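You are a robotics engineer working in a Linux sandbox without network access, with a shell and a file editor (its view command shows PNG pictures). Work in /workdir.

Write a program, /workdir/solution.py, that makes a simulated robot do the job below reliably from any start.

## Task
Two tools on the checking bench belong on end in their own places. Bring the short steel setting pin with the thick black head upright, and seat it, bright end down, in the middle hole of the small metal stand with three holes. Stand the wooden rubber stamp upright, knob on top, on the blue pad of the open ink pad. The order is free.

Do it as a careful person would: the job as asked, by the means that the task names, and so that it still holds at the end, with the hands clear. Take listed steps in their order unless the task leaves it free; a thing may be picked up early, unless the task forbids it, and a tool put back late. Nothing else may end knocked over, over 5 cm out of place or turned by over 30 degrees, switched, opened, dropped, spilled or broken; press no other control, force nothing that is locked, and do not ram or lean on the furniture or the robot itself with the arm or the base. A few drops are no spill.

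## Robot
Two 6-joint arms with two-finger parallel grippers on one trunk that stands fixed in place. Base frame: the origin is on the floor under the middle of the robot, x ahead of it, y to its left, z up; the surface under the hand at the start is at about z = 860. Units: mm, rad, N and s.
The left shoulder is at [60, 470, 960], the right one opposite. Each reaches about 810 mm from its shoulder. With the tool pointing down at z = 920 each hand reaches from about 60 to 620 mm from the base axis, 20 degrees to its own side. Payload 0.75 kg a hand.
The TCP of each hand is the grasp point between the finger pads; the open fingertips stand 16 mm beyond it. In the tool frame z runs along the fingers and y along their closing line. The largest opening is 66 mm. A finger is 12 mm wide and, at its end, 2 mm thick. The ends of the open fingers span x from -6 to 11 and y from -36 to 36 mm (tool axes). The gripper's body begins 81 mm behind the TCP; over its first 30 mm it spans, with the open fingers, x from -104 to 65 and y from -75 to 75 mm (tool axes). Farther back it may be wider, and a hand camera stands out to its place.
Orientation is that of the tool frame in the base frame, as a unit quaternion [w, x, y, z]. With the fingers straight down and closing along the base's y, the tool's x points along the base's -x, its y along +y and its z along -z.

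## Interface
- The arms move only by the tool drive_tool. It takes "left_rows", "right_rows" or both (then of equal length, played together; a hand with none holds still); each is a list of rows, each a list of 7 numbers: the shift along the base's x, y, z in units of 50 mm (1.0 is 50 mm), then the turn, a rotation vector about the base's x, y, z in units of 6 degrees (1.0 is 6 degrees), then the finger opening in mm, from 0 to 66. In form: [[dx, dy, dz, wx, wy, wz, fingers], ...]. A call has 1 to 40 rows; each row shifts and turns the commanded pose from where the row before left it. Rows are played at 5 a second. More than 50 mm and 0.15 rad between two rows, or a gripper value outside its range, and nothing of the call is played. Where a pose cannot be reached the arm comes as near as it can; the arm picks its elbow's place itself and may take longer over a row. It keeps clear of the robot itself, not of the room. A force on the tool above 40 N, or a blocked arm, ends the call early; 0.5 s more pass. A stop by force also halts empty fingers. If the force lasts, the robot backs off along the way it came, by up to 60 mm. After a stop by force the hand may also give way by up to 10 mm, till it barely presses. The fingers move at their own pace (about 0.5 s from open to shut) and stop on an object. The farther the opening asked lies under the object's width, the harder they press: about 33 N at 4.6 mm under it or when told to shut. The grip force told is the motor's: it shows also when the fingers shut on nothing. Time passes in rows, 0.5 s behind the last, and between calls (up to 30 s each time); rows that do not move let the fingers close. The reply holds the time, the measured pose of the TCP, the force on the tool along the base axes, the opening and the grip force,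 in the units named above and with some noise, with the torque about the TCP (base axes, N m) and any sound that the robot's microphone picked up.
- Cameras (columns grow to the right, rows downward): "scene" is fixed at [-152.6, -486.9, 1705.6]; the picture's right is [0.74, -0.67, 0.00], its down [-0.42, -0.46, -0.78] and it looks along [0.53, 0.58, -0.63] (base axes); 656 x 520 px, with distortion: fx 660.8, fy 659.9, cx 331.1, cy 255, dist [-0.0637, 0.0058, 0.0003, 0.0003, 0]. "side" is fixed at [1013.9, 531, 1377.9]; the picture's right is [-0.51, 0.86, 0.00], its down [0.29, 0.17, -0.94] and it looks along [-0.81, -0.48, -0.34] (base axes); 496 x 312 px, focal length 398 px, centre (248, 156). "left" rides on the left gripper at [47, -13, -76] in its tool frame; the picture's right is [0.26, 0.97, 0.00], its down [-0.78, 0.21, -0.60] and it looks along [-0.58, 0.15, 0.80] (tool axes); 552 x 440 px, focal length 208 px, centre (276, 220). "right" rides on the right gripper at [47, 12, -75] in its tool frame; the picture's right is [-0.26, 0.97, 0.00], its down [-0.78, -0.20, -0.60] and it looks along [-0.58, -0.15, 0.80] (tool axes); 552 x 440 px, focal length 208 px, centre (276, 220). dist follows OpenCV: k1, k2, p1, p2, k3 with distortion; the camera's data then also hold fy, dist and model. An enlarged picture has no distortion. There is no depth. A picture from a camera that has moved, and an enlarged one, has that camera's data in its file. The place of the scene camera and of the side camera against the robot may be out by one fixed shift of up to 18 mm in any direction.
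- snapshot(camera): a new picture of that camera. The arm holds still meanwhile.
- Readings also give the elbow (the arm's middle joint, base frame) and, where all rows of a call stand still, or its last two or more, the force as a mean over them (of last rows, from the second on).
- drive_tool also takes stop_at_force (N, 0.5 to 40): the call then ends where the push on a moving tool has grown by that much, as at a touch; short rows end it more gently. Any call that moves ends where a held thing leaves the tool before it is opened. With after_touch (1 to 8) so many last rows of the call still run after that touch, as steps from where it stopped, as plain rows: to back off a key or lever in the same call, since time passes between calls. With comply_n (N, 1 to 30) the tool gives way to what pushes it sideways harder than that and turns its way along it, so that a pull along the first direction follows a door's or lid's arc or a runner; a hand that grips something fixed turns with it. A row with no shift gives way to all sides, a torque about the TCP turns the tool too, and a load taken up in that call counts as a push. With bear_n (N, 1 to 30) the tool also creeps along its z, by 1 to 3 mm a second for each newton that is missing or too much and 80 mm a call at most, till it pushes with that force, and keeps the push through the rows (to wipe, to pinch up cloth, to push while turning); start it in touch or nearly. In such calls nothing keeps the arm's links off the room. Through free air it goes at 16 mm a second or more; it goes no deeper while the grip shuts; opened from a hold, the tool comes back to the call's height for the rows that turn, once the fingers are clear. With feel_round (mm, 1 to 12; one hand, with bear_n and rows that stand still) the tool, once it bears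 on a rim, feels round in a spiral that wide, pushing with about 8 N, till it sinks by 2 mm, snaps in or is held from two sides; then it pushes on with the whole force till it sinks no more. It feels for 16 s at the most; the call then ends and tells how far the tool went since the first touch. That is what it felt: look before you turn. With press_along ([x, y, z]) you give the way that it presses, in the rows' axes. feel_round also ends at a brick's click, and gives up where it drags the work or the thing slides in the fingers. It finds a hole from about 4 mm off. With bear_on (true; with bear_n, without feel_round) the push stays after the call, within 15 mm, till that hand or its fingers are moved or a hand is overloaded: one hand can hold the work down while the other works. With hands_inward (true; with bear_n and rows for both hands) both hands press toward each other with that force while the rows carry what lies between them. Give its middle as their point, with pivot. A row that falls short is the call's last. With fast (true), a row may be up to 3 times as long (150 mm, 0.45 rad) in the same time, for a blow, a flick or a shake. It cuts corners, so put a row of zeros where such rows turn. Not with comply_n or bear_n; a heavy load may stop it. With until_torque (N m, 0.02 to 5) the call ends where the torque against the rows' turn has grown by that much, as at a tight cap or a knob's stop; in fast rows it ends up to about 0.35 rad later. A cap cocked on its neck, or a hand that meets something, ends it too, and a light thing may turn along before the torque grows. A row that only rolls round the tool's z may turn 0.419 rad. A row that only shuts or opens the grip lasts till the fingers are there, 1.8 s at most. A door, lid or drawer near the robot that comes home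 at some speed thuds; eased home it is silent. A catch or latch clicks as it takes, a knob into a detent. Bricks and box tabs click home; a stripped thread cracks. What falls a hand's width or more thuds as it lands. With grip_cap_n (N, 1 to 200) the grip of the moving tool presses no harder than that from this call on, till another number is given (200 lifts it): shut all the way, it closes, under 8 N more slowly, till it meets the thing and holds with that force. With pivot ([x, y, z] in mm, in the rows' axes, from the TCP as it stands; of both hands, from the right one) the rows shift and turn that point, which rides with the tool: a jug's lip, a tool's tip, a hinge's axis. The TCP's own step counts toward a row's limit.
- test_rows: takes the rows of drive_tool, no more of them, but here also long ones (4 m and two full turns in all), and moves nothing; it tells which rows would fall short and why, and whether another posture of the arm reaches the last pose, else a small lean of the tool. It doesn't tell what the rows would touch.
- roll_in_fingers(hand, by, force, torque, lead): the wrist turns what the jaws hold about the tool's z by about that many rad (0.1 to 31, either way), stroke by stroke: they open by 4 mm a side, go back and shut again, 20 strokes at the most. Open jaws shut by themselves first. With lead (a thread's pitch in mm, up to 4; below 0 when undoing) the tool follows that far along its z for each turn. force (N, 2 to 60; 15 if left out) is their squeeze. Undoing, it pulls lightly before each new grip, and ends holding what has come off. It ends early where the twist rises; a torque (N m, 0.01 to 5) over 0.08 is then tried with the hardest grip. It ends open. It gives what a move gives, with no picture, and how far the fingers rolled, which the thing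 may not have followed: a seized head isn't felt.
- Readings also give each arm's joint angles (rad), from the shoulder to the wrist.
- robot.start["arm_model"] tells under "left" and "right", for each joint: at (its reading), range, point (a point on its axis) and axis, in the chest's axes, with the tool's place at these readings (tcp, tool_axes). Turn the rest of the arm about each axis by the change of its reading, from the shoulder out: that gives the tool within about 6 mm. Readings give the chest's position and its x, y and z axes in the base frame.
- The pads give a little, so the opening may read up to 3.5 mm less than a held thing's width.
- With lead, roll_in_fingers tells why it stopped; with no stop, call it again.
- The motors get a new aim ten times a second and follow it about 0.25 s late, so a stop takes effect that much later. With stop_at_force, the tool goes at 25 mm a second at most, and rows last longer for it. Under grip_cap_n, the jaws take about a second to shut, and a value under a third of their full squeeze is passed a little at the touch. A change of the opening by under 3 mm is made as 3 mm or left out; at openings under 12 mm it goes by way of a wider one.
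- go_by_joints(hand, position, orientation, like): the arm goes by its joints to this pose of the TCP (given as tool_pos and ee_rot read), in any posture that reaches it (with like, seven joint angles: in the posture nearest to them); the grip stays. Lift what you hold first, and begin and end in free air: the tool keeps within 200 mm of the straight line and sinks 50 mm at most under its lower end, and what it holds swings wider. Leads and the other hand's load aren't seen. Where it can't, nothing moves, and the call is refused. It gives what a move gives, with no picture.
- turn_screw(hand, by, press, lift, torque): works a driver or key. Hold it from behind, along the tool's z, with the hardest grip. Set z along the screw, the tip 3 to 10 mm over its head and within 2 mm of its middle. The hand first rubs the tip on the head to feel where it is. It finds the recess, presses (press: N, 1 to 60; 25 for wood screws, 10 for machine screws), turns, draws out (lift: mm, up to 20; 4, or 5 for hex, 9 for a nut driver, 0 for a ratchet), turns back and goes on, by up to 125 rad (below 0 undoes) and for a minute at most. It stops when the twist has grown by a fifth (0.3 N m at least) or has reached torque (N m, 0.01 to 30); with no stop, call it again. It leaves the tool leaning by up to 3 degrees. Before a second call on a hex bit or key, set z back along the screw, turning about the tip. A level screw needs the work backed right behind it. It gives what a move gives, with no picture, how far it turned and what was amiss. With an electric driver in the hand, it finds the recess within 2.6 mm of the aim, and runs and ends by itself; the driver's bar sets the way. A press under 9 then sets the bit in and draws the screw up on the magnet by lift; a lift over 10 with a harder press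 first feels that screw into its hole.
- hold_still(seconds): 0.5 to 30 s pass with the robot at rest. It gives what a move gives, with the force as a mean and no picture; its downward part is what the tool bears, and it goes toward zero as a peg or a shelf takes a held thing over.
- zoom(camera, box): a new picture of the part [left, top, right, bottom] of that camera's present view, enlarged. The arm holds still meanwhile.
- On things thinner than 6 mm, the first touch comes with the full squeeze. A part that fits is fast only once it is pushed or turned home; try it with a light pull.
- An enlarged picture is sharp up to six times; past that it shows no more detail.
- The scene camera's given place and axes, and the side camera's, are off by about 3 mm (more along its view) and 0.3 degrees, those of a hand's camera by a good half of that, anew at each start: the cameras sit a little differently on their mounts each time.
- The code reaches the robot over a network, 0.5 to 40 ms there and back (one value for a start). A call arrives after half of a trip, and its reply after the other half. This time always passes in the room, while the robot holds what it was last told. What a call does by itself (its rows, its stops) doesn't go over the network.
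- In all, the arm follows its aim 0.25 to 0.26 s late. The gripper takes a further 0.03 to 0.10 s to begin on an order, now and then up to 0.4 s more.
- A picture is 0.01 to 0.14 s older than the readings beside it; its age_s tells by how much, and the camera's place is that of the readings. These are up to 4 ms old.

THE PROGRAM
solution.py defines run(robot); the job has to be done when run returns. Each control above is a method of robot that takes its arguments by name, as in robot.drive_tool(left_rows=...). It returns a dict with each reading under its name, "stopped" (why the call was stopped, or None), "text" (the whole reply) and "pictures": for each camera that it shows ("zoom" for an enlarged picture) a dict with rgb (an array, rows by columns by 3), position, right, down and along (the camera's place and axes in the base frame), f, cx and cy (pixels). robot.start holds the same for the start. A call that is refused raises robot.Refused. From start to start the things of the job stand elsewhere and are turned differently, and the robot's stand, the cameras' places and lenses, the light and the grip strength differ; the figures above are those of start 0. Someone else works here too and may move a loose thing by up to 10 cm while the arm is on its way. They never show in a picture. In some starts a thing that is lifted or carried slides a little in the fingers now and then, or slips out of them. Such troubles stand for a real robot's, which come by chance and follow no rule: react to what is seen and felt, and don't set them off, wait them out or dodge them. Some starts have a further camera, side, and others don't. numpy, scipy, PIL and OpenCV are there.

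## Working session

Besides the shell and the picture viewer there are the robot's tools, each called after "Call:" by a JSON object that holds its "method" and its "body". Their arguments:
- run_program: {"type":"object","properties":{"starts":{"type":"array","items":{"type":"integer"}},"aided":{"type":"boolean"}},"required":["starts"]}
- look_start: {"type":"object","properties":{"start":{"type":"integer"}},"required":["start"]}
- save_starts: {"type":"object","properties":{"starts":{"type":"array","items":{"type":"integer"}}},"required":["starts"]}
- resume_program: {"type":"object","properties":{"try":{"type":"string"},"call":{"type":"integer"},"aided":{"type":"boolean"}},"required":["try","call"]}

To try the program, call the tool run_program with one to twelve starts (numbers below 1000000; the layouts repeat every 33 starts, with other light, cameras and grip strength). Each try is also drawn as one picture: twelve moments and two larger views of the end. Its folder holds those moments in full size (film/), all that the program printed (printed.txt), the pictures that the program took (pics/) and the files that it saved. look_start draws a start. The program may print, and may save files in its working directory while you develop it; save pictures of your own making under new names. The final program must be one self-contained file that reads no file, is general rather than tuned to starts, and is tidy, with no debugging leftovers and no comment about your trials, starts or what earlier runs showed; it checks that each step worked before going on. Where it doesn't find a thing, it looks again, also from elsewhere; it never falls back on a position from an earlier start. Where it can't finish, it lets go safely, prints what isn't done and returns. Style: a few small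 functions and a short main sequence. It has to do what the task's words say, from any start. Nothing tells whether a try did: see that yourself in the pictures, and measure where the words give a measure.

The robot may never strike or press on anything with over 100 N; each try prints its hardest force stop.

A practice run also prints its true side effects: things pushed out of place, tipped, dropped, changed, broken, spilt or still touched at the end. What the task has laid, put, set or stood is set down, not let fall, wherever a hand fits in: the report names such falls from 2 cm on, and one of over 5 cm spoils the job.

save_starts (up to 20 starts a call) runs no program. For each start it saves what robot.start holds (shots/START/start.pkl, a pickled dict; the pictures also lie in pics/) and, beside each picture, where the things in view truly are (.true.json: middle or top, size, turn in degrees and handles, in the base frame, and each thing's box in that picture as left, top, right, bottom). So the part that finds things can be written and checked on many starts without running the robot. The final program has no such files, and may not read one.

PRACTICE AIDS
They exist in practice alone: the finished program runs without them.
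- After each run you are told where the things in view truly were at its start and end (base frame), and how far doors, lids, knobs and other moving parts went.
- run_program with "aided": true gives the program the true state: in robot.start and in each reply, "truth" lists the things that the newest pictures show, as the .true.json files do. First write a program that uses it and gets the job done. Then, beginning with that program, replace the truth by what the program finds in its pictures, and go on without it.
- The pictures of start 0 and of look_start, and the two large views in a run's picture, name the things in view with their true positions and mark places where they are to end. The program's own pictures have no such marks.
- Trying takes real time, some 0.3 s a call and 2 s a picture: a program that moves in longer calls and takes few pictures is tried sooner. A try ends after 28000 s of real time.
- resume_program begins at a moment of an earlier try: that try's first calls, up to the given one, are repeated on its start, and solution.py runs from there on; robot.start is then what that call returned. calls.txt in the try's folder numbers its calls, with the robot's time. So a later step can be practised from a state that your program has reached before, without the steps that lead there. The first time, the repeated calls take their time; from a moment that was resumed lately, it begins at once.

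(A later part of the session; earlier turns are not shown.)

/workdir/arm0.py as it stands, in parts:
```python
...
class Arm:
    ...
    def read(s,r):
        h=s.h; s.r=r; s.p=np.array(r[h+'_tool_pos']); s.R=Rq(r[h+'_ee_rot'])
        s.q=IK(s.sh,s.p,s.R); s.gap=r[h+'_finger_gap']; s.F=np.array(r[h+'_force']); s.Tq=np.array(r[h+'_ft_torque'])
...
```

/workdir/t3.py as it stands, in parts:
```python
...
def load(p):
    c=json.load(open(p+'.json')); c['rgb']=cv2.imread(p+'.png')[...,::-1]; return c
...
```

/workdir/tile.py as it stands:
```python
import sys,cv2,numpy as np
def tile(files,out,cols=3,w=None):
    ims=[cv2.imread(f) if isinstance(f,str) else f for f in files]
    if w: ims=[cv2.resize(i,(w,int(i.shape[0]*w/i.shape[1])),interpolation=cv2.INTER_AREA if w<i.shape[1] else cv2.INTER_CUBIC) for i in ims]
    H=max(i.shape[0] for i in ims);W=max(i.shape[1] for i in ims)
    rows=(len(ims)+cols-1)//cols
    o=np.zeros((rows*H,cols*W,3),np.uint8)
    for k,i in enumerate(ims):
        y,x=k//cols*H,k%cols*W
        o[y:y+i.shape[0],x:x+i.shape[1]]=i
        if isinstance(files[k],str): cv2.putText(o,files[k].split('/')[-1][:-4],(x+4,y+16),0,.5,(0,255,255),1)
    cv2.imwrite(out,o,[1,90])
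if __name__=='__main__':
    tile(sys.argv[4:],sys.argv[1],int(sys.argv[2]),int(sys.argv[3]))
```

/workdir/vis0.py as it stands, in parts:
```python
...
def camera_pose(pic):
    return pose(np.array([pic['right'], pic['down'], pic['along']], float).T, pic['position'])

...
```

View /workdir/v/a.jpg

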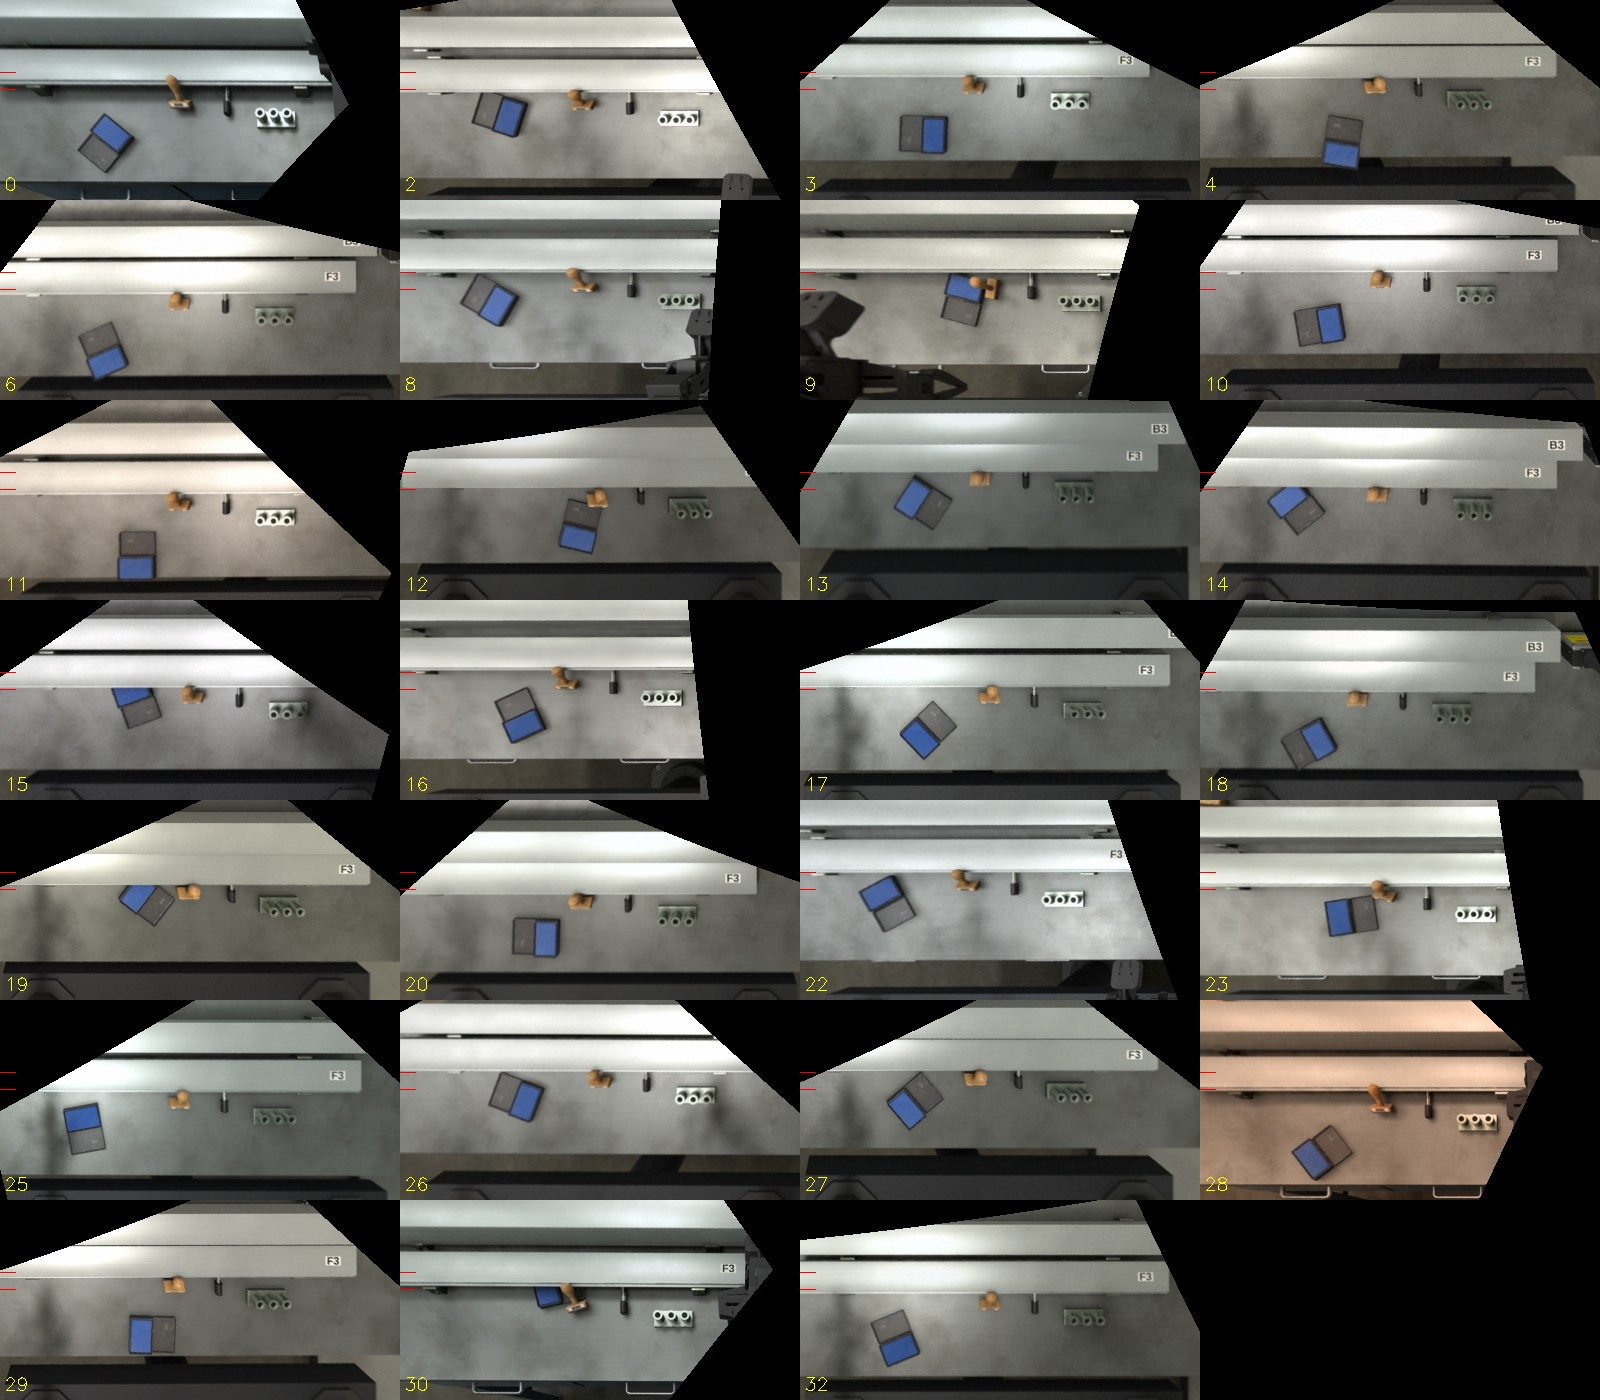

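```bash
cd /workdir && cat > src/geo.py <<'EOF'
"""Seats the setting pin in the middle hole of its stand, and stands the rubber stamp on the ink pad.

Things are found by fitting their outlines to pictures. The arms' readings are a few degrees off, so
every close step is measured with the hand's own camera. Units are mm and rad; a pose is a 4 x 4 matrix.
"""
import cv2
import numpy as np
from numpy.lib.stride_tricks import sliding_window_view
from numpy.linalg import inv, norm
from scipy.spatial import ConvexHull
from scipy.spatial.transform import Rotation

X, Y, Z = np.eye(3)
DEG = np.pi / 180
BENCH = 860.                    # height of the bench top
RAIL_LOW, RAIL_TOP = 885., 905.  # underside and top of the flat rail that runs along the bench


class Trouble(Exception):
    """A step did not work out; the job is taken up again from a fresh look."""


# ---------------------------------------------------------------- geometry

def unit(v):
    return v / np.maximum(norm(v, axis=-1, keepdims=True), 1e-9)


def pose(R=np.eye(3), p=(0, 0, 0)):
    T = np.eye(4)
    T[:3, :3], T[:3, 3] = R[:3, :3], p
    return T


def shift(v):
    return pose(p=v)


def turn(vector, about=(0, 0, 0)):
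    R = cv2.Rodrigues(np.array(vector, float))[0]
    return pose(R, about - R @ about)


def turn_between(A, B):
    return Rotation.from_matrix(B[:3, :3] @ A[:3, :3].T).as_rotvec()


def apply(T, points):
    return np.asarray(points, float) @ T[:3, :3].T + T[:3, 3]


def round_of(step):
    """Turns about z, all the way round in steps of so many degrees."""
    return np.array([turn(Z * a * DEG) for a in range(0, 360, step)])

EOF
cat > src/shapes.py <<'EOF'

# ---------------------------------------------------------------- shapes

def lathe(profile, x=0):
    """The corners of a round body with these (radius, height) rings."""
    a = np.arange(28) * 2 * np.pi / 28
    return [(x + r * np.cos(b), r * np.sin(b), z) for r, z in profile for b in a]


def stack(*layers):
    """The corners of a body with these rectangular (x from, x to, y from, y to, z) layers."""
    return [(x, y, z) for x0, x1, y0, y1, z in layers for x in (x0, x1) for y in (y0, y1)]


def slab(*layers):
    return stack(*[(-length / 2, length / 2, -width / 2, width / 2, z) for length, width, z in layers])


class Part:
    """A convex body or a flat patch; look names the shade in which its outline shows."""

    def __init__(self, points, look=None):
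        self.points, self.look = np.array(points, float), look
        solid = np.ptp(self.points[:, 2]) > 0
        self.planes = np.unique(ConvexHull(self.points).equations.round(4), axis=0) if solid else None

    def distance(self, points):
        return (points @ self.planes[:, :3].T + self.planes[:, 3]).max(1)

    def hides(self, eye, points, beyond=False):
        """Which lines of sight pass through the part before (or also beyond) their points."""
        if self.planes is None:
            return np.zeros(len(points), bool)
        slope = (points - eye) @ self.planes[:, :3].T + 1e-9
        t = -(self.planes @ np.append(eye, 1) + .15) / slope
        return np.where(slope < 0, t, 0).max(1) < np.where(slope > 0, t, 9 if beyond else 1).min(1)


class Thing:
    """A rigid thing, upright in its own frame with the origin under its foot."""

    def __init__(self, name, shade, parts, rests, hold=None, width=None):
        self.name, self.shade, self.parts, self.rests = name, shade, parts, rests
        self.hold, self.width = hold, width  # the point that the fingers take, and its thickness
        self.points = np.vstack([part.points for part in parts])
        self.middle = (self.points.min(0) + self.points.max(0)) / 2
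        self.radius = norm(self.points - self.middle, axis=1).max()
        self.pose = None

    def centre(self, T=None):
        return apply(self.pose if T is None else T, self.middle)

    def height(self, T):
        """How far it is above the bench in this pose."""
        return apply(T, self.points)[:, 2].min() - BENCH

    def resting(self, R, xy):
        T = shift(np.append(xy[:2], 0) - self.centre(R)) @ R
        return shift(-Z * self.height(T)) @ T


def leaning(axis, tilts, step):
    return [yaw @ turn(axis * tilt * DEG) for tilt in tilts for yaw in round_of(step)]


HOLE_TOP, HOLE_BOTTOM, HOLE_PITCH = 38., 12., 40.
PAD_TOP, PAD_SIZE, RUBBER_SIZE, BLOCK_SIZE = 14., (96, 58), (58, 26), (62, 30)

PIN = Thing('setting pin', 'dark', [
    Part(lathe([(5.2, 0), (5.9, .7), (5.9, 46)]), 'any'),
    Part(lathe([(11, 45), (11, 79.2), (9.2, 81)]), 'dark')],
    leaning(X, [90], 10), hold=Z * 58, width=22)
STAMP = Thing('rubber stamp', 'wood', [
    Part(slab((*RUBBER_SIZE, 0), (*RUBBER_SIZE, 4)), 'wood'),
    Part(slab((58, 26, 3), (61.5, 29.5, 5), (61.5, 29.5, 15), (58, 26, 17)), 'wood'),
    Part(lathe([(9, 16), (7.3, 36)]), 'wood'),
    Part(lathe([(7.3, 35.3), (15.7, 58), (15.8, 61), (14.9, 67.7), (11.7, 71.8), (.1, 78)]), 'wood')],
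    leaning(X, [0], 15)[:12] + leaning(X, [18, 36, 54, 72, 89], 15) + leaning(Y, [108], 15), hold=Z * 62, width=32)
STAND = Thing('pin stand', 'any', [Part(slab((120, 50, 0), (120, 50, 11), (118, 48, 12)), 'any')] + [
    Part(lathe(profile, x), look) for x in (-HOLE_PITCH, 0, HOLE_PITCH) for profile, look in (
        ([(14.8, HOLE_BOTTOM - 1), (14.8, HOLE_TOP - .1)], 'any'), ([(14.8, HOLE_TOP)], 'any'), ([(8.2, HOLE_TOP)], 'any'))],
    leaning(X, [0], 10)[:18])
PAD = Thing('ink pad', 'blue', [Part(slab((*PAD_SIZE, PAD_TOP)), 'blue'), Part(slab((110, 72, 0), (110, 72, PAD_TOP - 1)))],
            leaning(X, [0], 10)[:18])
THINGS = PIN, STAMP, STAND, PAD


def fingers(gap):
    """Both fingers at this opening, in the tool frame."""
    blade = stack((0, 10, 0, 3, 15), (-13, 22, 0, 23, -42), (-17, 25, 0, 26, -81))
    knuckle = stack((8, 27, 8, 30, -44), (8, 27, 8, 30, -81))
    return [Part((np.array(body) + Y * gap / 2) * (1, side, 1)) for body in (blade, knuckle) for side in (-1, 1)]


def rails(edge):
    """The flat rail with its front at this x, and the box rail behind it."""
    return [Part(stack(*[(edge + x0, edge + x1, -700, 700, z) for z in heights]))
            for x0, x1, heights in ((0, 100, (RAIL_LOW, RAIL_TOP)), (128, 216, (RAIL_LOW, BENCH + 104)))]

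EOF
cat > src/vision.py <<'EOF'

# ---------------------------------------------------------------- pictures

def camera_pose(pic):
    return pose(np.array([pic['right'], pic['down'], pic['along']], float).T, pic['position'])


def project(pic, points):
    d = apply(inv(camera_pose(pic)), points)
    xy = d[..., :2] / np.maximum(d[..., 2:], 1e-3)
    k1, k2 = pic.get('dist', (0, 0))[:2]
    r2 = np.minimum((xy ** 2).sum(-1, keepdims=True), 2)
    return xy * (1 + k1 * r2 + k2 * r2 ** 2) * (pic['f'], pic.get('fy', pic['f'])) + (pic['cx'], pic['cy'])


def blur(image, sigma):
    return cv2.GaussianBlur(image, (0, 0), float(sigma))


def shades(pic, grid):
    """The picture sampled at a grid of places: its shades by name, and where the grid is in view."""
    uv = (project(pic, grid) - .5).astype(np.float32)
    inside = ((uv > 1) & (uv < np.array(pic['rgb'].shape[1::-1]) - 2)).all(-1)
    stride = np.median(norm(np.diff(uv, axis=0), axis=-1)[inside[1:]]) if inside[1:].any() else 1
    rgb = pic['rgb'].astype(np.float32) + 1
    cast = np.median(rgb[::4, ::4] / rgb[::4, ::4].mean(-1, keepdims=True), axis=(0, 1))
    rgb = cv2.remap(blur(rgb / cast, np.clip(.45 * stride, .3, 4)), uv, None, cv2.INTER_LINEAR, borderMode=cv2.BORDER_REPLICATE)
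    red, green, blue = np.log(rgb + 20).transpose(2, 0, 1)
    return {'grey': rgb.mean(-1) + 15, 'wood': np.maximum(red - blue, 0), 'blue': np.maximum(blue - red, 0)}, inside


def top_view(pic, height):
    """The bench from above in cells of 2 mm: rows run along x, columns along y."""
    x, y = np.meshgrid(np.arange(210, 660, 2.), np.arange(-520, 560, 2.), indexing='ij')
    grid = np.dstack([x, y, np.full_like(x, height)])
    return (grid, *shades(pic, grid))


def rail_edge(pic):
    """The x at which the bright rail begins, or None."""
    grid, shade, inside = top_view(pic, (RAIL_LOW + RAIL_TOP) / 2)
    level = np.log(cv2.blur(shade['grey'], (1, 5)))
    both = inside[5:] & inside[:-5] & (abs(grid[5:, :, 1]) < 350)
    rise = np.array([np.median(row[seen]) if seen.sum() > 60 else 0 for row, seen in zip(level[5:] - level[:-5], both)])
    x = grid[5:, 0, 0] - 5
    rise[x < 400] = 0
    strong = np.flatnonzero(rise > max(.12, .4 * rise.max()))
    return x[strong[0] + rise[strong[0]:strong[0] + 8].argmax()] if len(strong) else None


def spots(pic, thing, rail, count):
    """The places in front of the rail that look most like the thing."""
    grid, shade, inside = top_view(pic, thing.centre(thing.resting(thing.rests[-1], X))[2])
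    if thing.shade == 'any':
        cue = blur(np.minimum(abs(np.gradient(np.log(blur(shade['grey'], 1)), axis=1)), .05), 9)
    elif thing.shade == 'dark':
        cue = blur(cv2.morphologyEx(np.log(shade['grey']), cv2.MORPH_BLACKHAT, np.ones((1, 29))), 4)
    else:
        cue = blur(shade[thing.shade], thing.radius / 8)
    cue = cue * inside * (grid[..., 0] < rail + 40)
    peaks = (cue == cv2.dilate(cue, np.ones((31, 31)))) & (cue > .25 * cue.max())
    return grid[peaks][np.argsort(-cue[peaks])[:count]]


class View:
    """The picture round a place, as a camera aimed at that place would see it at so many pixels to the mm."""

    FAINT = {'dark': .025, 'any': .02, 'wood': .05, 'blue': .05}  # the slope at which an edge counts half

    def __init__(self, pic, centre, radius, scale):
        self.eye, self.screens = np.array(pic['position'], float), pic.get('screens', [])
        along = unit(centre - self.eye)
        down = unit(np.cross(along, pic['right']))
        self.axes = np.stack([np.cross(down, along), down, along], 1)
        self.scale, self.f, self.c = scale, scale * norm(centre - self.eye), int(radius * scale)
        u, v = np.meshgrid(*[np.arange(-self.c, self.c + 1.)] * 2)
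        shade, self.inside = shades(pic, self.eye + np.dstack([u, v, np.full_like(u, self.f)]) @ self.axes.T)
        self.slopes = {name: np.dstack(np.gradient(blur(image, .8))[::-1]) * self.inside[..., None] for name, image in shade.items()}
        self.slopes['dark'] = self.slopes['any'] = -self.slopes['grey'] / blur(shade['grey'], 3)[..., None]
        self.maps = {}

    def project(self, points):
        d = (points - self.eye) @ self.axes
        return d[..., :2] / np.maximum(d[..., 2:], 1) * self.f + self.c

    def outline(self, thing, T, step):
        """Points on the thing's outline with their outward normals and looks, and which of them are in sight."""
        eye, pieces = apply(inv(T), self.eye), []
        for part in [part for part in thing.parts if part.look]:
            uv = self.project(apply(T, part.points))
            ring = cv2.convexHull(uv.astype(np.float32), returnPoints=False).ravel()
            ring = np.append(ring, ring[0])
            sides = np.diff(uv[ring], axis=0)
            run = np.append(0, np.cumsum(norm(sides, axis=1)))
            share, i = np.modf(np.interp(np.arange(step / 2, run[-1], step), run, np.arange(len(ring))))
            i = i.astype(int)
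            points = part.points[ring[i]] + share[:, None] * (part.points[ring[i + 1]] - part.points[ring[i]])
            own = ~np.any([other.hides(eye, points, part.look == 'wood') for other in thing.parts if other is not part], 0)
            pieces.append((points[own], unit(sides[i[own], ::-1] * (1, -1)), np.full(own.sum(), part.look)))
        points, normals, looks = map(np.concatenate, zip(*pieces))
        points = apply(T, points)
        u, v = np.clip(self.project(points), 0, 2 * self.c).round().astype(int).T
        seen = self.inside[v, u]
        for parts, place in self.screens:
            local = apply(inv(place), np.vstack([self.eye, points]))
            for part in parts:
                seen &= ~part.hides(local[0], local[1:])
        return points, normals, looks, seen

    def strength(self, look, slope, normal):
        """From 0 to 1, how well a slope of the shade marks an edge with this outward normal."""
        across = -(slope * normal).sum(-1)
        beside = slope[..., 0] * normal[..., 1] - slope[..., 1] * normal[..., 0]
        return np.maximum((abs(across) if look == 'any' else across) - 1.5 * abs(beside), 0) / self.FAINT[look]

    def match(self, thing, T, span):
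        """The score and the pose of the best shift of the thing across the view, by up to span pixels."""
        points, normals, looks, seen = self.outline(thing, T, 3)
        u, v = np.clip(self.project(points), 0, 2 * self.c).round().astype(int).T
        heading = np.round(np.arctan2(normals[:, 1], normals[:, 0]) / (2 * np.pi) * 24).astype(int) % 24
        score = np.zeros((2 * span + 1,) * 2)
        for look in set(looks):
            if look not in self.maps:
                maps = [self.strength(look, self.slopes[look], R[:2, 0]).astype(np.float32) for R in round_of(15)]
                maps = np.array([blur(cv2.dilate(m / (m + 1), np.ones((3, 3))), 1) for m in maps])
                self.maps[look] = sliding_window_view(np.pad(maps, ((0, 0), (span, span), (span, span))), score.shape, (1, 2))
            pick = seen & (looks == look)
            score += self.maps[look][heading[pick], v[pick], u[pick]].sum(0) / (seen.sum() + 10)
        dv, du = np.subtract(np.unravel_index(score.argmax(), score.shape), span)
        return score.max(), shift(self.axes @ (du, dv, 0) / self.scale) @ T

    def edges(self, uv, normals, looks, reach):
        """For each point: how far out along its normal the best edge within reach lies, and its merit."""
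        s = np.arange(-reach, reach + .1, .5)
        at = (uv[:, None] + s[:, None] * normals[:, None]).astype(np.float32)
        power = np.zeros(at.shape[:2])
        for look in set(looks):
            pick = looks == look
            power[pick] = self.strength(look, cv2.remap(self.slopes[look], at[pick], None, cv2.INTER_CUBIC), normals[pick, None])
        before, here, after = power[:, :-2], power[:, 1:-1], power[:, 2:]
        merit = here / (here + 1) * ((here > before) & (here >= after))
        best = np.arange(len(uv)), (merit * np.exp(-(s[1:-1] / reach) ** 2)).argmax(1)
        fine = .25 * (before - after)[best] / np.minimum((before - 2 * here + after)[best], -1e-9)
        return s[best[1] + 1] + np.clip(fine, -.5, .5), merit[best]

    def fit(self, thing, T, guess, firmness):
        """Draws the outline onto the edges, held to the guess by a 6 x 6 weight. Gives the quality and the pose."""
        for reach in (12, 9, 7, 5, 4, 3, 3):
            points, normals, looks, seen = self.outline(thing, T, 3)
            if seen.mean() < .2 or seen.sum() < 20:
                return 0, T
            points, normals, centre = points[seen], normals[seen], thing.centre(T)
            uv = self.project(points)
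            offset, merit = self.edges(uv, normals, looks[seen], reach)
            J = np.stack([((self.project(points + .01 * axis) - uv) * normals).sum(1) * 100 for axis in (X, Y, Z)], 1)
            J = np.hstack([J, np.cross(points - centre, J)])
            pull = firmness @ np.append(thing.centre(guess) - centre, turn_between(T, guess))
            step = np.zeros(6)
            for width in reach / np.array([2, 3, 4, 4]):
                weight = .15 * merit / (1 + ((J @ step - offset) / width) ** 2) ** 2 / width ** 2
                step = np.linalg.solve(J.T @ (J * weight[:, None]) + firmness, J.T @ (weight * offset) + pull)
            T = shift(step[:3]) @ turn(step[3:], centre) @ T
        return (merit * np.exp(-((J @ step - offset) / 1.5) ** 2)).sum() / (len(merit) + 15), T


def firmness(mm, degrees, frame=np.eye(4)):
    """The weight of a guess that is good to so many mm and degrees, along and about the frame's axes."""
    R = np.kron(np.eye(2), frame[:3, :3])
    return R @ np.diag(np.append(np.ones(3) * mm, np.ones(3) * degrees * DEG) ** -2) @ R.T


def locate(pic, thing, guesses, span, firm):
    """The quality and the pose of the best fit near any of the guesses, up to span mm across the view."""
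    centre = np.mean([thing.centre(T) for T in guesses], 0)
    coarse, fine = (View(pic, centre, 1.15 * thing.radius + span, scale) for scale in (1, 2.5))
    ranked = sorted(((*coarse.match(thing, T, span), T) for T in guesses), key=lambda entry: -entry[0])
    return max((fine.fit(thing, T, guess, firm) for _, T, guess in ranked[:6]), key=lambda fit: fit[0])

EOF
cat > dv.py <<'EOF'
import pickle,json,os,sys,time
src=''.join(open(f'/workdir/src/{n}.py').read() for n in os.environ.get('PARTS','geo shapes vision').split())
exec(src)
from tile import tile
np.set_printoptions(suppress=True,precision=2,linewidth=160)
S=sorted(int(d) for d in os.listdir('/workdir/shots'))
def start(s): return pickle.load(open(f'/workdir/shots/{s}/start.pkl','rb'))
def truth(s):
    out={}
    for c in ('scene','side','left','right'):
        f=f'/workdir/shots/{s}/pics/000_{c}.true.json'
        if os.path.exists(f):
            for t in json.load(open(f))['things']:
                if t['name']=='ink pad' and 'top' not in t: out['padbox']=t
                else: out[t['name']]=t
    return out
def tcentre(t): return np.array(t.get('centre',t.get('top')))
def overlay(pic,thing,T,text='',r=None,size=330):
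    c=thing.centre(T); r=r or thing.radius*1.35
    v=View(pic,c,r,size/2/r)
    u,w=np.meshgrid(*[np.arange(-v.c,v.c+1.)]*2)
    uv=(project(pic,v.eye+np.dstack([u,w,np.full_like(u,v.f)])@v.axes.T)-.5).astype(np.float32)
    im=cv2.remap(np.ascontiguousarray(pic['rgb'][...,::-1]),uv,None,cv2.INTER_LINEAR)
    im=(255*(im/255.)**.75).astype(np.uint8)
    P,n,l,seen=v.outline(thing,T,5)
    for (a,b),s in zip(v.project(P),seen):
        if abs(a)+abs(b)<5000: cv2.circle(im,(int(a*16),int(b*16)),12,(0,0,255) if s else (255,128,0),-1,cv2.LINE_AA,4)
    cv2.putText(im,text,(3,14),0,.45,(0,255,255),1)
    return im
EOF
cat > t6.py <<'EOF'
from dv import *
for s in S:
    st=start(s); tr=truth(s); line=f'{s:2d} rail {tr["pin stand"]["centre"][0]+83:.0f}:'
    for cam in ('scene','side','left','right'):
        if cam not in st['pictures']: line+=' |'+' '*22; continue
        p=st['pictures'][cam]; r=rail_edge(p); r0=tr["pin stand"]["centre"][0]+83
        line+=f' | {"None" if r is None else round(r-r0):>4}'
        for th in THINGS:
            sp=spots(p,th,r0,8); d=norm(sp[:,:2]-tcentre(tr[th.name])[:2],axis=1) if len(sp) else np.array([999])
            line+=f' {np.argmin(d)}/{d.min():<2.0f}' if d.min()<60 else ' -   '
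    print(line)
EOF
time python3 t6.py
```

```text
 0 rail 513: |   10 0/23 0/48 1/6  0/12 |    4 0/9  0/10 0/3  0/4  | None -    0/45 -    0/16 | None -    -    0/11 -   
 2 rail 513: |   -8 0/33 0/18 4/23 0/14 |  -20 0/44 0/53 0/21 0/30 | None -    0/4  -    0/26 | None 1/36 -    1/22 -   
 3 rail 563: |  -14 0/35 0/33 1/25 0/29 |  -22 0/36 0/36 0/42 0/20 | -146 -    -    -    0/41 | None -    -    7/47 -   
 4 rail 563: |  -14 0/27 0/26 1/18 0/18 |  -12 0/24 0/35 0/32 0/21 | None -    -    -    0/39 | None 4/53 -    6/25 -   
 6 rail 513: |   98 0/32 0/22 3/31 0/18 |  -18 0/43 0/43 0/18 0/24 | None -    0/46 -    0/27 | None -    -    1/4  -   
 8 rail 563: |    2 0/27 0/23 -    0/6  |   -6 0/31 0/22 0/23 0/11 | None -    -    -    0/50 | None -    -    -    -   
 9 rail 563: |    0 1/28 0/12 -    0/15 |   -6 0/33 1/19 0/15 0/33 | None -    -    -    -    |    6 1/22 -    1/34 -   
10 rail 563: |    2 0/18 0/7  3/25 0/4  |    2 0/13 0/13 0/38 0/10 | None -    -    -    0/9  | None 0/51 -    -    -   
11 rail 513: |  102 0/32 0/24 0/42 0/20 |  -18 0/32 0/30 0/40 0/24 | None -    0/27 -    0/21 | None 0/48 -    2/20 -   
12 rail 513: |    6 0/12 0/16 0/36 0/11 |   -4 0/24 0/14 0/44 0/9  | None -    0/38 -    0/52 |  -14 1/50 7/23 2/60 0/22
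13 rail 563: |    2 0/17 0/9  0/6  0/11 |   -6 0/35 0/48 0/12 1/4  | None -    -    -    0/33 | None -    -    -    -   
14 rail 513: |    4 0/6  0/7  0/10 0/10 |    0 0/20 0/42 0/24 1/27 | None -    2/32 -    0/33 | None 0/21 -    1/30 -   
15 rail 513: |  118 0/14 0/18 0/37 0/30 |    6 1/20 0/8  2/56 0/26 | None -    0/40 -    0/40 | None 1/26 -    7/20 0/9 Traceback (most recent call last):
  File "/workdir/t6.py", line 3, in <module>
    st=start(s); tr=truth(s); line=f'{s:2d} rail {tr["pin stand"]["centre"][0]+83:.0f}:'
                                                  ~~^^^^^^^^^^^^^
KeyError: 'pin stand'

real	0m9.593s
user	0m7.578s
sys	0m2.369s
```

```bash
cd /workdir && python3 - <<'EOF'
s=open('dv.py').read()
s=s.replace("    return out\ndef tcentre","""    if 'pin stand' not in out: out['pin stand']={'centre':list(np.array(out['setting pin']['centre'])+(-54,-151,8)),'yaw':-90}
    return out
def tcentre""")
open('dv.py','w').write(s)
EOF
cat > t7.py <<'EOF'
from dv import *
ims=[]
for s in S[::2]:
    st=start(s); p=st['pictures']['scene']
    grid,sh,ins=top_view(p,885)
    uv=(project(p,grid)-.5).astype(np.float32)
    rgb=p['rgb'].astype(np.float32)+1
    cast = np.median(rgb[::4, ::4] / rgb[::4, ::4].mean(-1, keepdims=True), axis=(0, 1))
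    r,g,b=np.log(cv2.remap(rgb/cast,uv,None,cv2.INTER_LINEAR)+20).transpose(2,0,1)
    green=blur(g-np.maximum(r,b),5)*ins
    L=np.log(blur(sh['grey'],1))
    bh=cv2.morphologyEx(L,cv2.MORPH_BLACKHAT,np.ones((1,13)))
    gy,gx=np.gradient(L); m=np.hypot(gx,gy)+.03; gx/=m; gy/=m
    a,b_,c=blur(gx*gx,5),blur(gx*gy,5),blur(gy*gy,5)
    e=blur((a+c)/2-np.sqrt(((a-c)/2)**2+b_**2),7)*ins
    for im in (green/.08,e/.2):
        ims.append(cv2.cvtColor((np.clip(im[::-1,::-1],0,1)*255).astype(np.uint8),cv2.COLOR_GRAY2BGR))
tile(ims,'v/a.jpg',4,380)
for s in (6,11,15,0,13):
    p=start(s)['pictures']['scene']
    grid, shade, inside = top_view(p, 895)
    level = np.log(cv2.blur(shade['grey'], (1, 3)))
    both = inside[3:] & inside[:-3] & (abs(grid[3:, :, 1]) < 350)
    rise = np.array([np.median(row[seen]) if seen.sum() > 60 else 0 for row, seen in zip(level[3:] - level[:-3], both)])
    print(s,(rise[125:185]*100).round().astype(int))
EOF
python3 t7.py
```

```text
6 [ 0  1  1  1  1  1  1  1  1  1  1  1  0 -1 -1  0  6 17 24 17  3 -6 -5  0  3  4  4  4  4  4  4  4  4  4  4  3  3  2  2  2  2  1  1  1  1  0  0  0  1  0  0  0  0
  0  0  0  0  0  0 -1]
11 [ 1  1  1  1  1  1  1  1  1  0  0 -1 -1 -1  0  1  8 18 21 17  5 -5 -4  2  5  5  4  4  4  4  3  3  2  2  2  2  1  1  1  1  1  0  0  0  0  0 -1 -1 -1 -1 -1 -1 -2
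 -2 -2 -3 -2 -3 -3 -3]
15 [  0   0   1   1   0   0   0   0   0   1   1   1   1   1   1   1   1   1   1   2   1   1   0  -1  -1   2  12  24  29  15  -2 -10  -5   2   5   4   4   5   5
   5   4   4   4   4   4   4   3   3   3   3   3   2   1   1   1   0   0   0   0   0]
0 [ -3  -5  -7 -11 -13 -16 -17 -19 -18 -17 -16 -14 -12  -9  -7  -7  -7  -9 -11 -15 -20 -25 -26 -24 -19 -15 -13  -6  17  53  94 107  92  52   8 -25 -27   1  35
  49  34  15   4   1   0   0   0   0  -1  -1  -1  -1  -1  -2  -2  -3  -3  -3  -3  -3]
13 [ 0  1  0  0  0  0  0  0  1  1  0  0  0  0  1  1  1  1  0  0  0  0  0  0  0  0  0  0  1  1  1  0  0  0 -1  0  0  0  0  0 -1 -1  0  0  0  0  0  0  2 10 23 30 28
 16  6  2  1  1  1  1]
```

View /workdir/v/a.jpg

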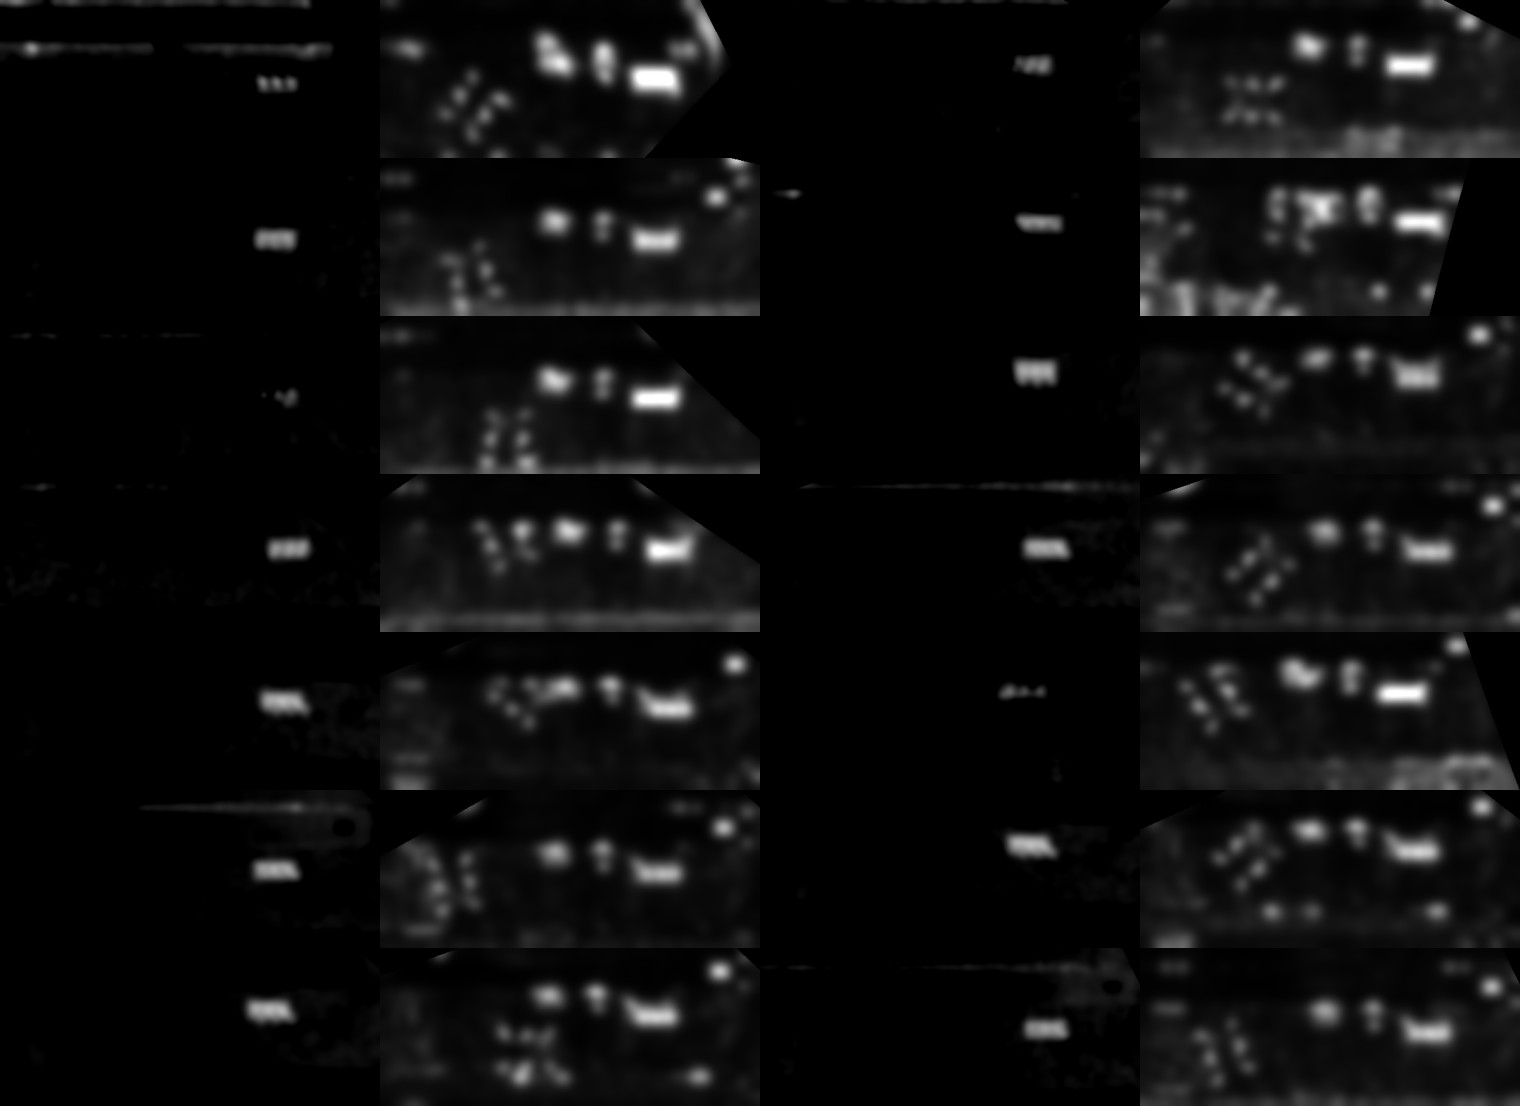

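```bash
cd /workdir && python3 - <<'EOF'
s=open('src/vision.py').read()
old=s[s.index("    level = np.log(cv2.blur"):s.index("def spots")]
s=s.replace(old,"""    level = np.log(cv2.blur(shade['grey'], (1, 3)))
    both = inside[3:] & inside[:-3] & (abs(grid[3:, :, 1]) < 350) & (grid[3:, :, 0] > 400)
    rise = np.array([np.median(row[seen]) if seen.sum() > 60 else 0 for row, seen in zip(level[3:] - level[:-3], both)])
    strong = np.flatnonzero(rise > .1)
    return grid[strong[0] + rise[strong[0]:strong[0] + 6].argmax(), 0, 0] + 3 if len(strong) else None


""")
s=s.replace("""        cue = blur(np.minimum(abs(np.gradient(np.log(blur(shade['grey'], 1)), axis=1)), .05), 9)
""","""        slope = np.array(np.gradient(np.log(blur(shade['grey'], 1))))
        a, b = slope / (norm(slope, axis=0) + .03)
        aa, ab, bb = blur(a * a, 5), blur(a * b, 5), blur(b * b, 5)
        cue = blur(aa + bb - np.hypot(aa - bb, 2 * ab), 14)  # edges that run in all directions
""")
open('src/vision.py','w').write(s)
EOF
cat > t8.py <<'EOF'
from dv import *
def onbench(th,T,eye):
    ray=th.centre(T)-eye
    return shift(-ray*th.height(T)/ray[2])@T
cam=sys.argv[1]; ims={t.name:[] for t in THINGS}
for s in S:
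    st=start(s); tr=truth(s); r0=tr["pin stand"]["centre"][0]+83
    if cam not in st['pictures']: continue
    p=st['pictures'][cam]; r=rail_edge(p); t0=time.time()
    line=f'{s:2d} {"None" if r is None else round(r-r0):>4}'
    p['screens']=[(rails(r-3),np.eye(4))]
    for th in THINGS:
        sp=spots(p,th,r,3); res=[]
        for x in sp:
            q,T=locate(p,th,[th.resting(R,x) for R in th.rests],30,firmness(15,10 if th is STAMP else 3)); res.append((q,onbench(th,T,p['position'])))
        d=[norm(th.centre(T)[:2]-tcentre(tr[th.name])[:2]) for q,T in res]
        line+=' |'+''.join(f' {q:.2f}/{min(e,99):<2.0f}' for (q,T),e in zip(res,d)).ljust(24)
        q,T=max(res,key=lambda a:a[0]); ims[th.name].append(overlay(p,th,T,f'{s} {q:.2f} tilt {np.arccos(T[2,2])/DEG:.0f}',size=200))
    print(line,round(time.time()-t0))
for th in THINGS: tile(ims[th.name],f'v/{th.name[-3:]}.jpg',9)
EOF
export OMP_NUM_THREADS=1; time python3 t8.py scene; python3 tile.py v/a.jpg 1 1800 v/pin.jpg v/amp.jpg v/pad.jpg
```

```text
 0   12 | 0.33/14 0.27/99 0.20/99 | 0.15/8                  | 0.38/11 0.12/99 0.12/99 | 0.22/14 0.09/99 0.11/99 3
 2   -8 | 0.41/11 0.27/99 0.20/99 | 0.20/11 0.03/99         | 0.33/11 0.13/99 0.16/99 | 0.28/11                 3
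 3  -14 | 0.34/20 0.22/99 0.19/99 | 0.18/21 0.04/99 0.05/99 | 0.31/19 0.12/99 0.16/99 | 0.20/16                 4
 4  -16 | 0.27/13 0.00/99 0.13/99 | 0.18/13                 | 0.30/13 0.11/99 0.11/99 | 0.22/10                 3
 6  -14 | 0.28/11 0.13/99 0.17/99 | 0.19/12                 | 0.24/11 0.10/99 0.10/99 | 0.16/8                  2
 8    0 | 0.36/8  0.30/99 0.23/99 | 0.19/5  0.02/99 0.03/99 | 0.36/9  0.17/99 0.10/99 | 0.16/10                 3
 9    0 | 0.18/99 0.33/8  0.24/99 | 0.20/19                 | 0.34/10 0.13/99 0.11/99 | 0.21/23                 2
10    2 | 0.40/8  0.18/99 0.21/99 | 0.19/7  0.04/99         | 0.31/9  0.13/99 0.13/99 | 0.23/11                 3
11  -14 | 0.36/12 0.21/99 0.25/99 | 0.18/13 0.03/99         | 0.37/11 0.13/99 0.11/99 | 0.22/9                  3
12    6 | 0.35/17 0.19/99 0.12/99 | 0.18/17                 | 0.39/15 0.16/99 0.20/99 | 0.26/20                 2
13    2 | 0.29/10 0.19/99 0.16/99 | 0.19/16                 | 0.24/10 0.00/99 0.12/99 | 0.11/11                 2
14    4 | 0.40/8  0.17/99 0.12/99 | 0.20/17                 | 0.27/7  0.11/99 0.00/99 | 0.23/8                  2
15    6 | 0.34/9  0.13/99 0.19/99 | 0.24/13                 | 0.32/13 0.11/99 0.17/99 | 0.35/15                 2
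16    8 | 0.40/10 0.19/99 0.19/99 | 0.21/8  0.02/99 0.04/99 | 0.38/11 0.11/99 0.13/99 | 0.17/13                 4
17    8 | 0.33/12 0.19/99 0.17/99 | 0.20/14                 | 0.31/12 0.11/99 0.07/99 | 0.26/15                 3
18   -8 | 0.41/13 0.21/99 0.00/99 | 0.25/13                 | 0.20/13 0.08/99 0.00/99 | 0.20/12                 2
19   14 | 0.41/20 0.19/99 0.14/99 | 0.25/19                 | 0.37/20 0.14/99 0.12/99 | 0.32/20                 3
20  -16 | 0.36/13 0.18/99 0.20/99 | 0.23/11                 | 0.31/12 0.11/99 0.00/99 | 0.19/13                 3
22    2 | 0.33/9  0.22/99 0.17/99 | 0.14/3  0.07/99 0.01/99 | 0.29/11 0.14/99 0.19/99 | 0.15/12                 4
23    8 | 0.32/8  0.16/99 0.12/99 | 0.17/9  0.03/99 0.04/99 | 0.28/8  0.13/99 0.13/99 | 0.21/4                  4
25   -8 | 0.00/99 0.28/13 0.15/99 | 0.19/12                 | 0.27/14 0.10/99 0.06/99 | 0.29/14                 2
26    2 | 0.31/15 0.22/99 0.25/99 | 0.15/11 0.01/99 0.04/99 | 0.32/10 0.10/99 0.14/99 | 0.19/18                 3
27    6 | 0.31/10 0.00/99 0.18/99 | 0.25/10                 | 0.35/9  0.10/99 0.13/99 | 0.29/15                 2
28   -6 | 0.28/8  0.19/99 0.17/99 | 0.17/8  0.08/99         | 0.35/8  0.10/99 0.16/99 | 0.19/11                 3
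29  -14 | 0.41/12 0.00/99 0.20/99 | 0.23/12                 | 0.36/12 0.11/99 0.15/99 | 0.26/11                 2
30    8 | 0.40/10 0.25/99 0.24/99 | 0.17/10 0.03/99         | 0.41/8  0.15/99 0.19/99 | 0.31/7                  3
32  -12 | 0.25/14 0.13/99 0.17/99 | 0.18/14                 | 0.29/15 0.10/99 0.07/99 | 0.24/10                 3
real	1m19.122s
user	1m15.924s
sys	0m3.734s
```

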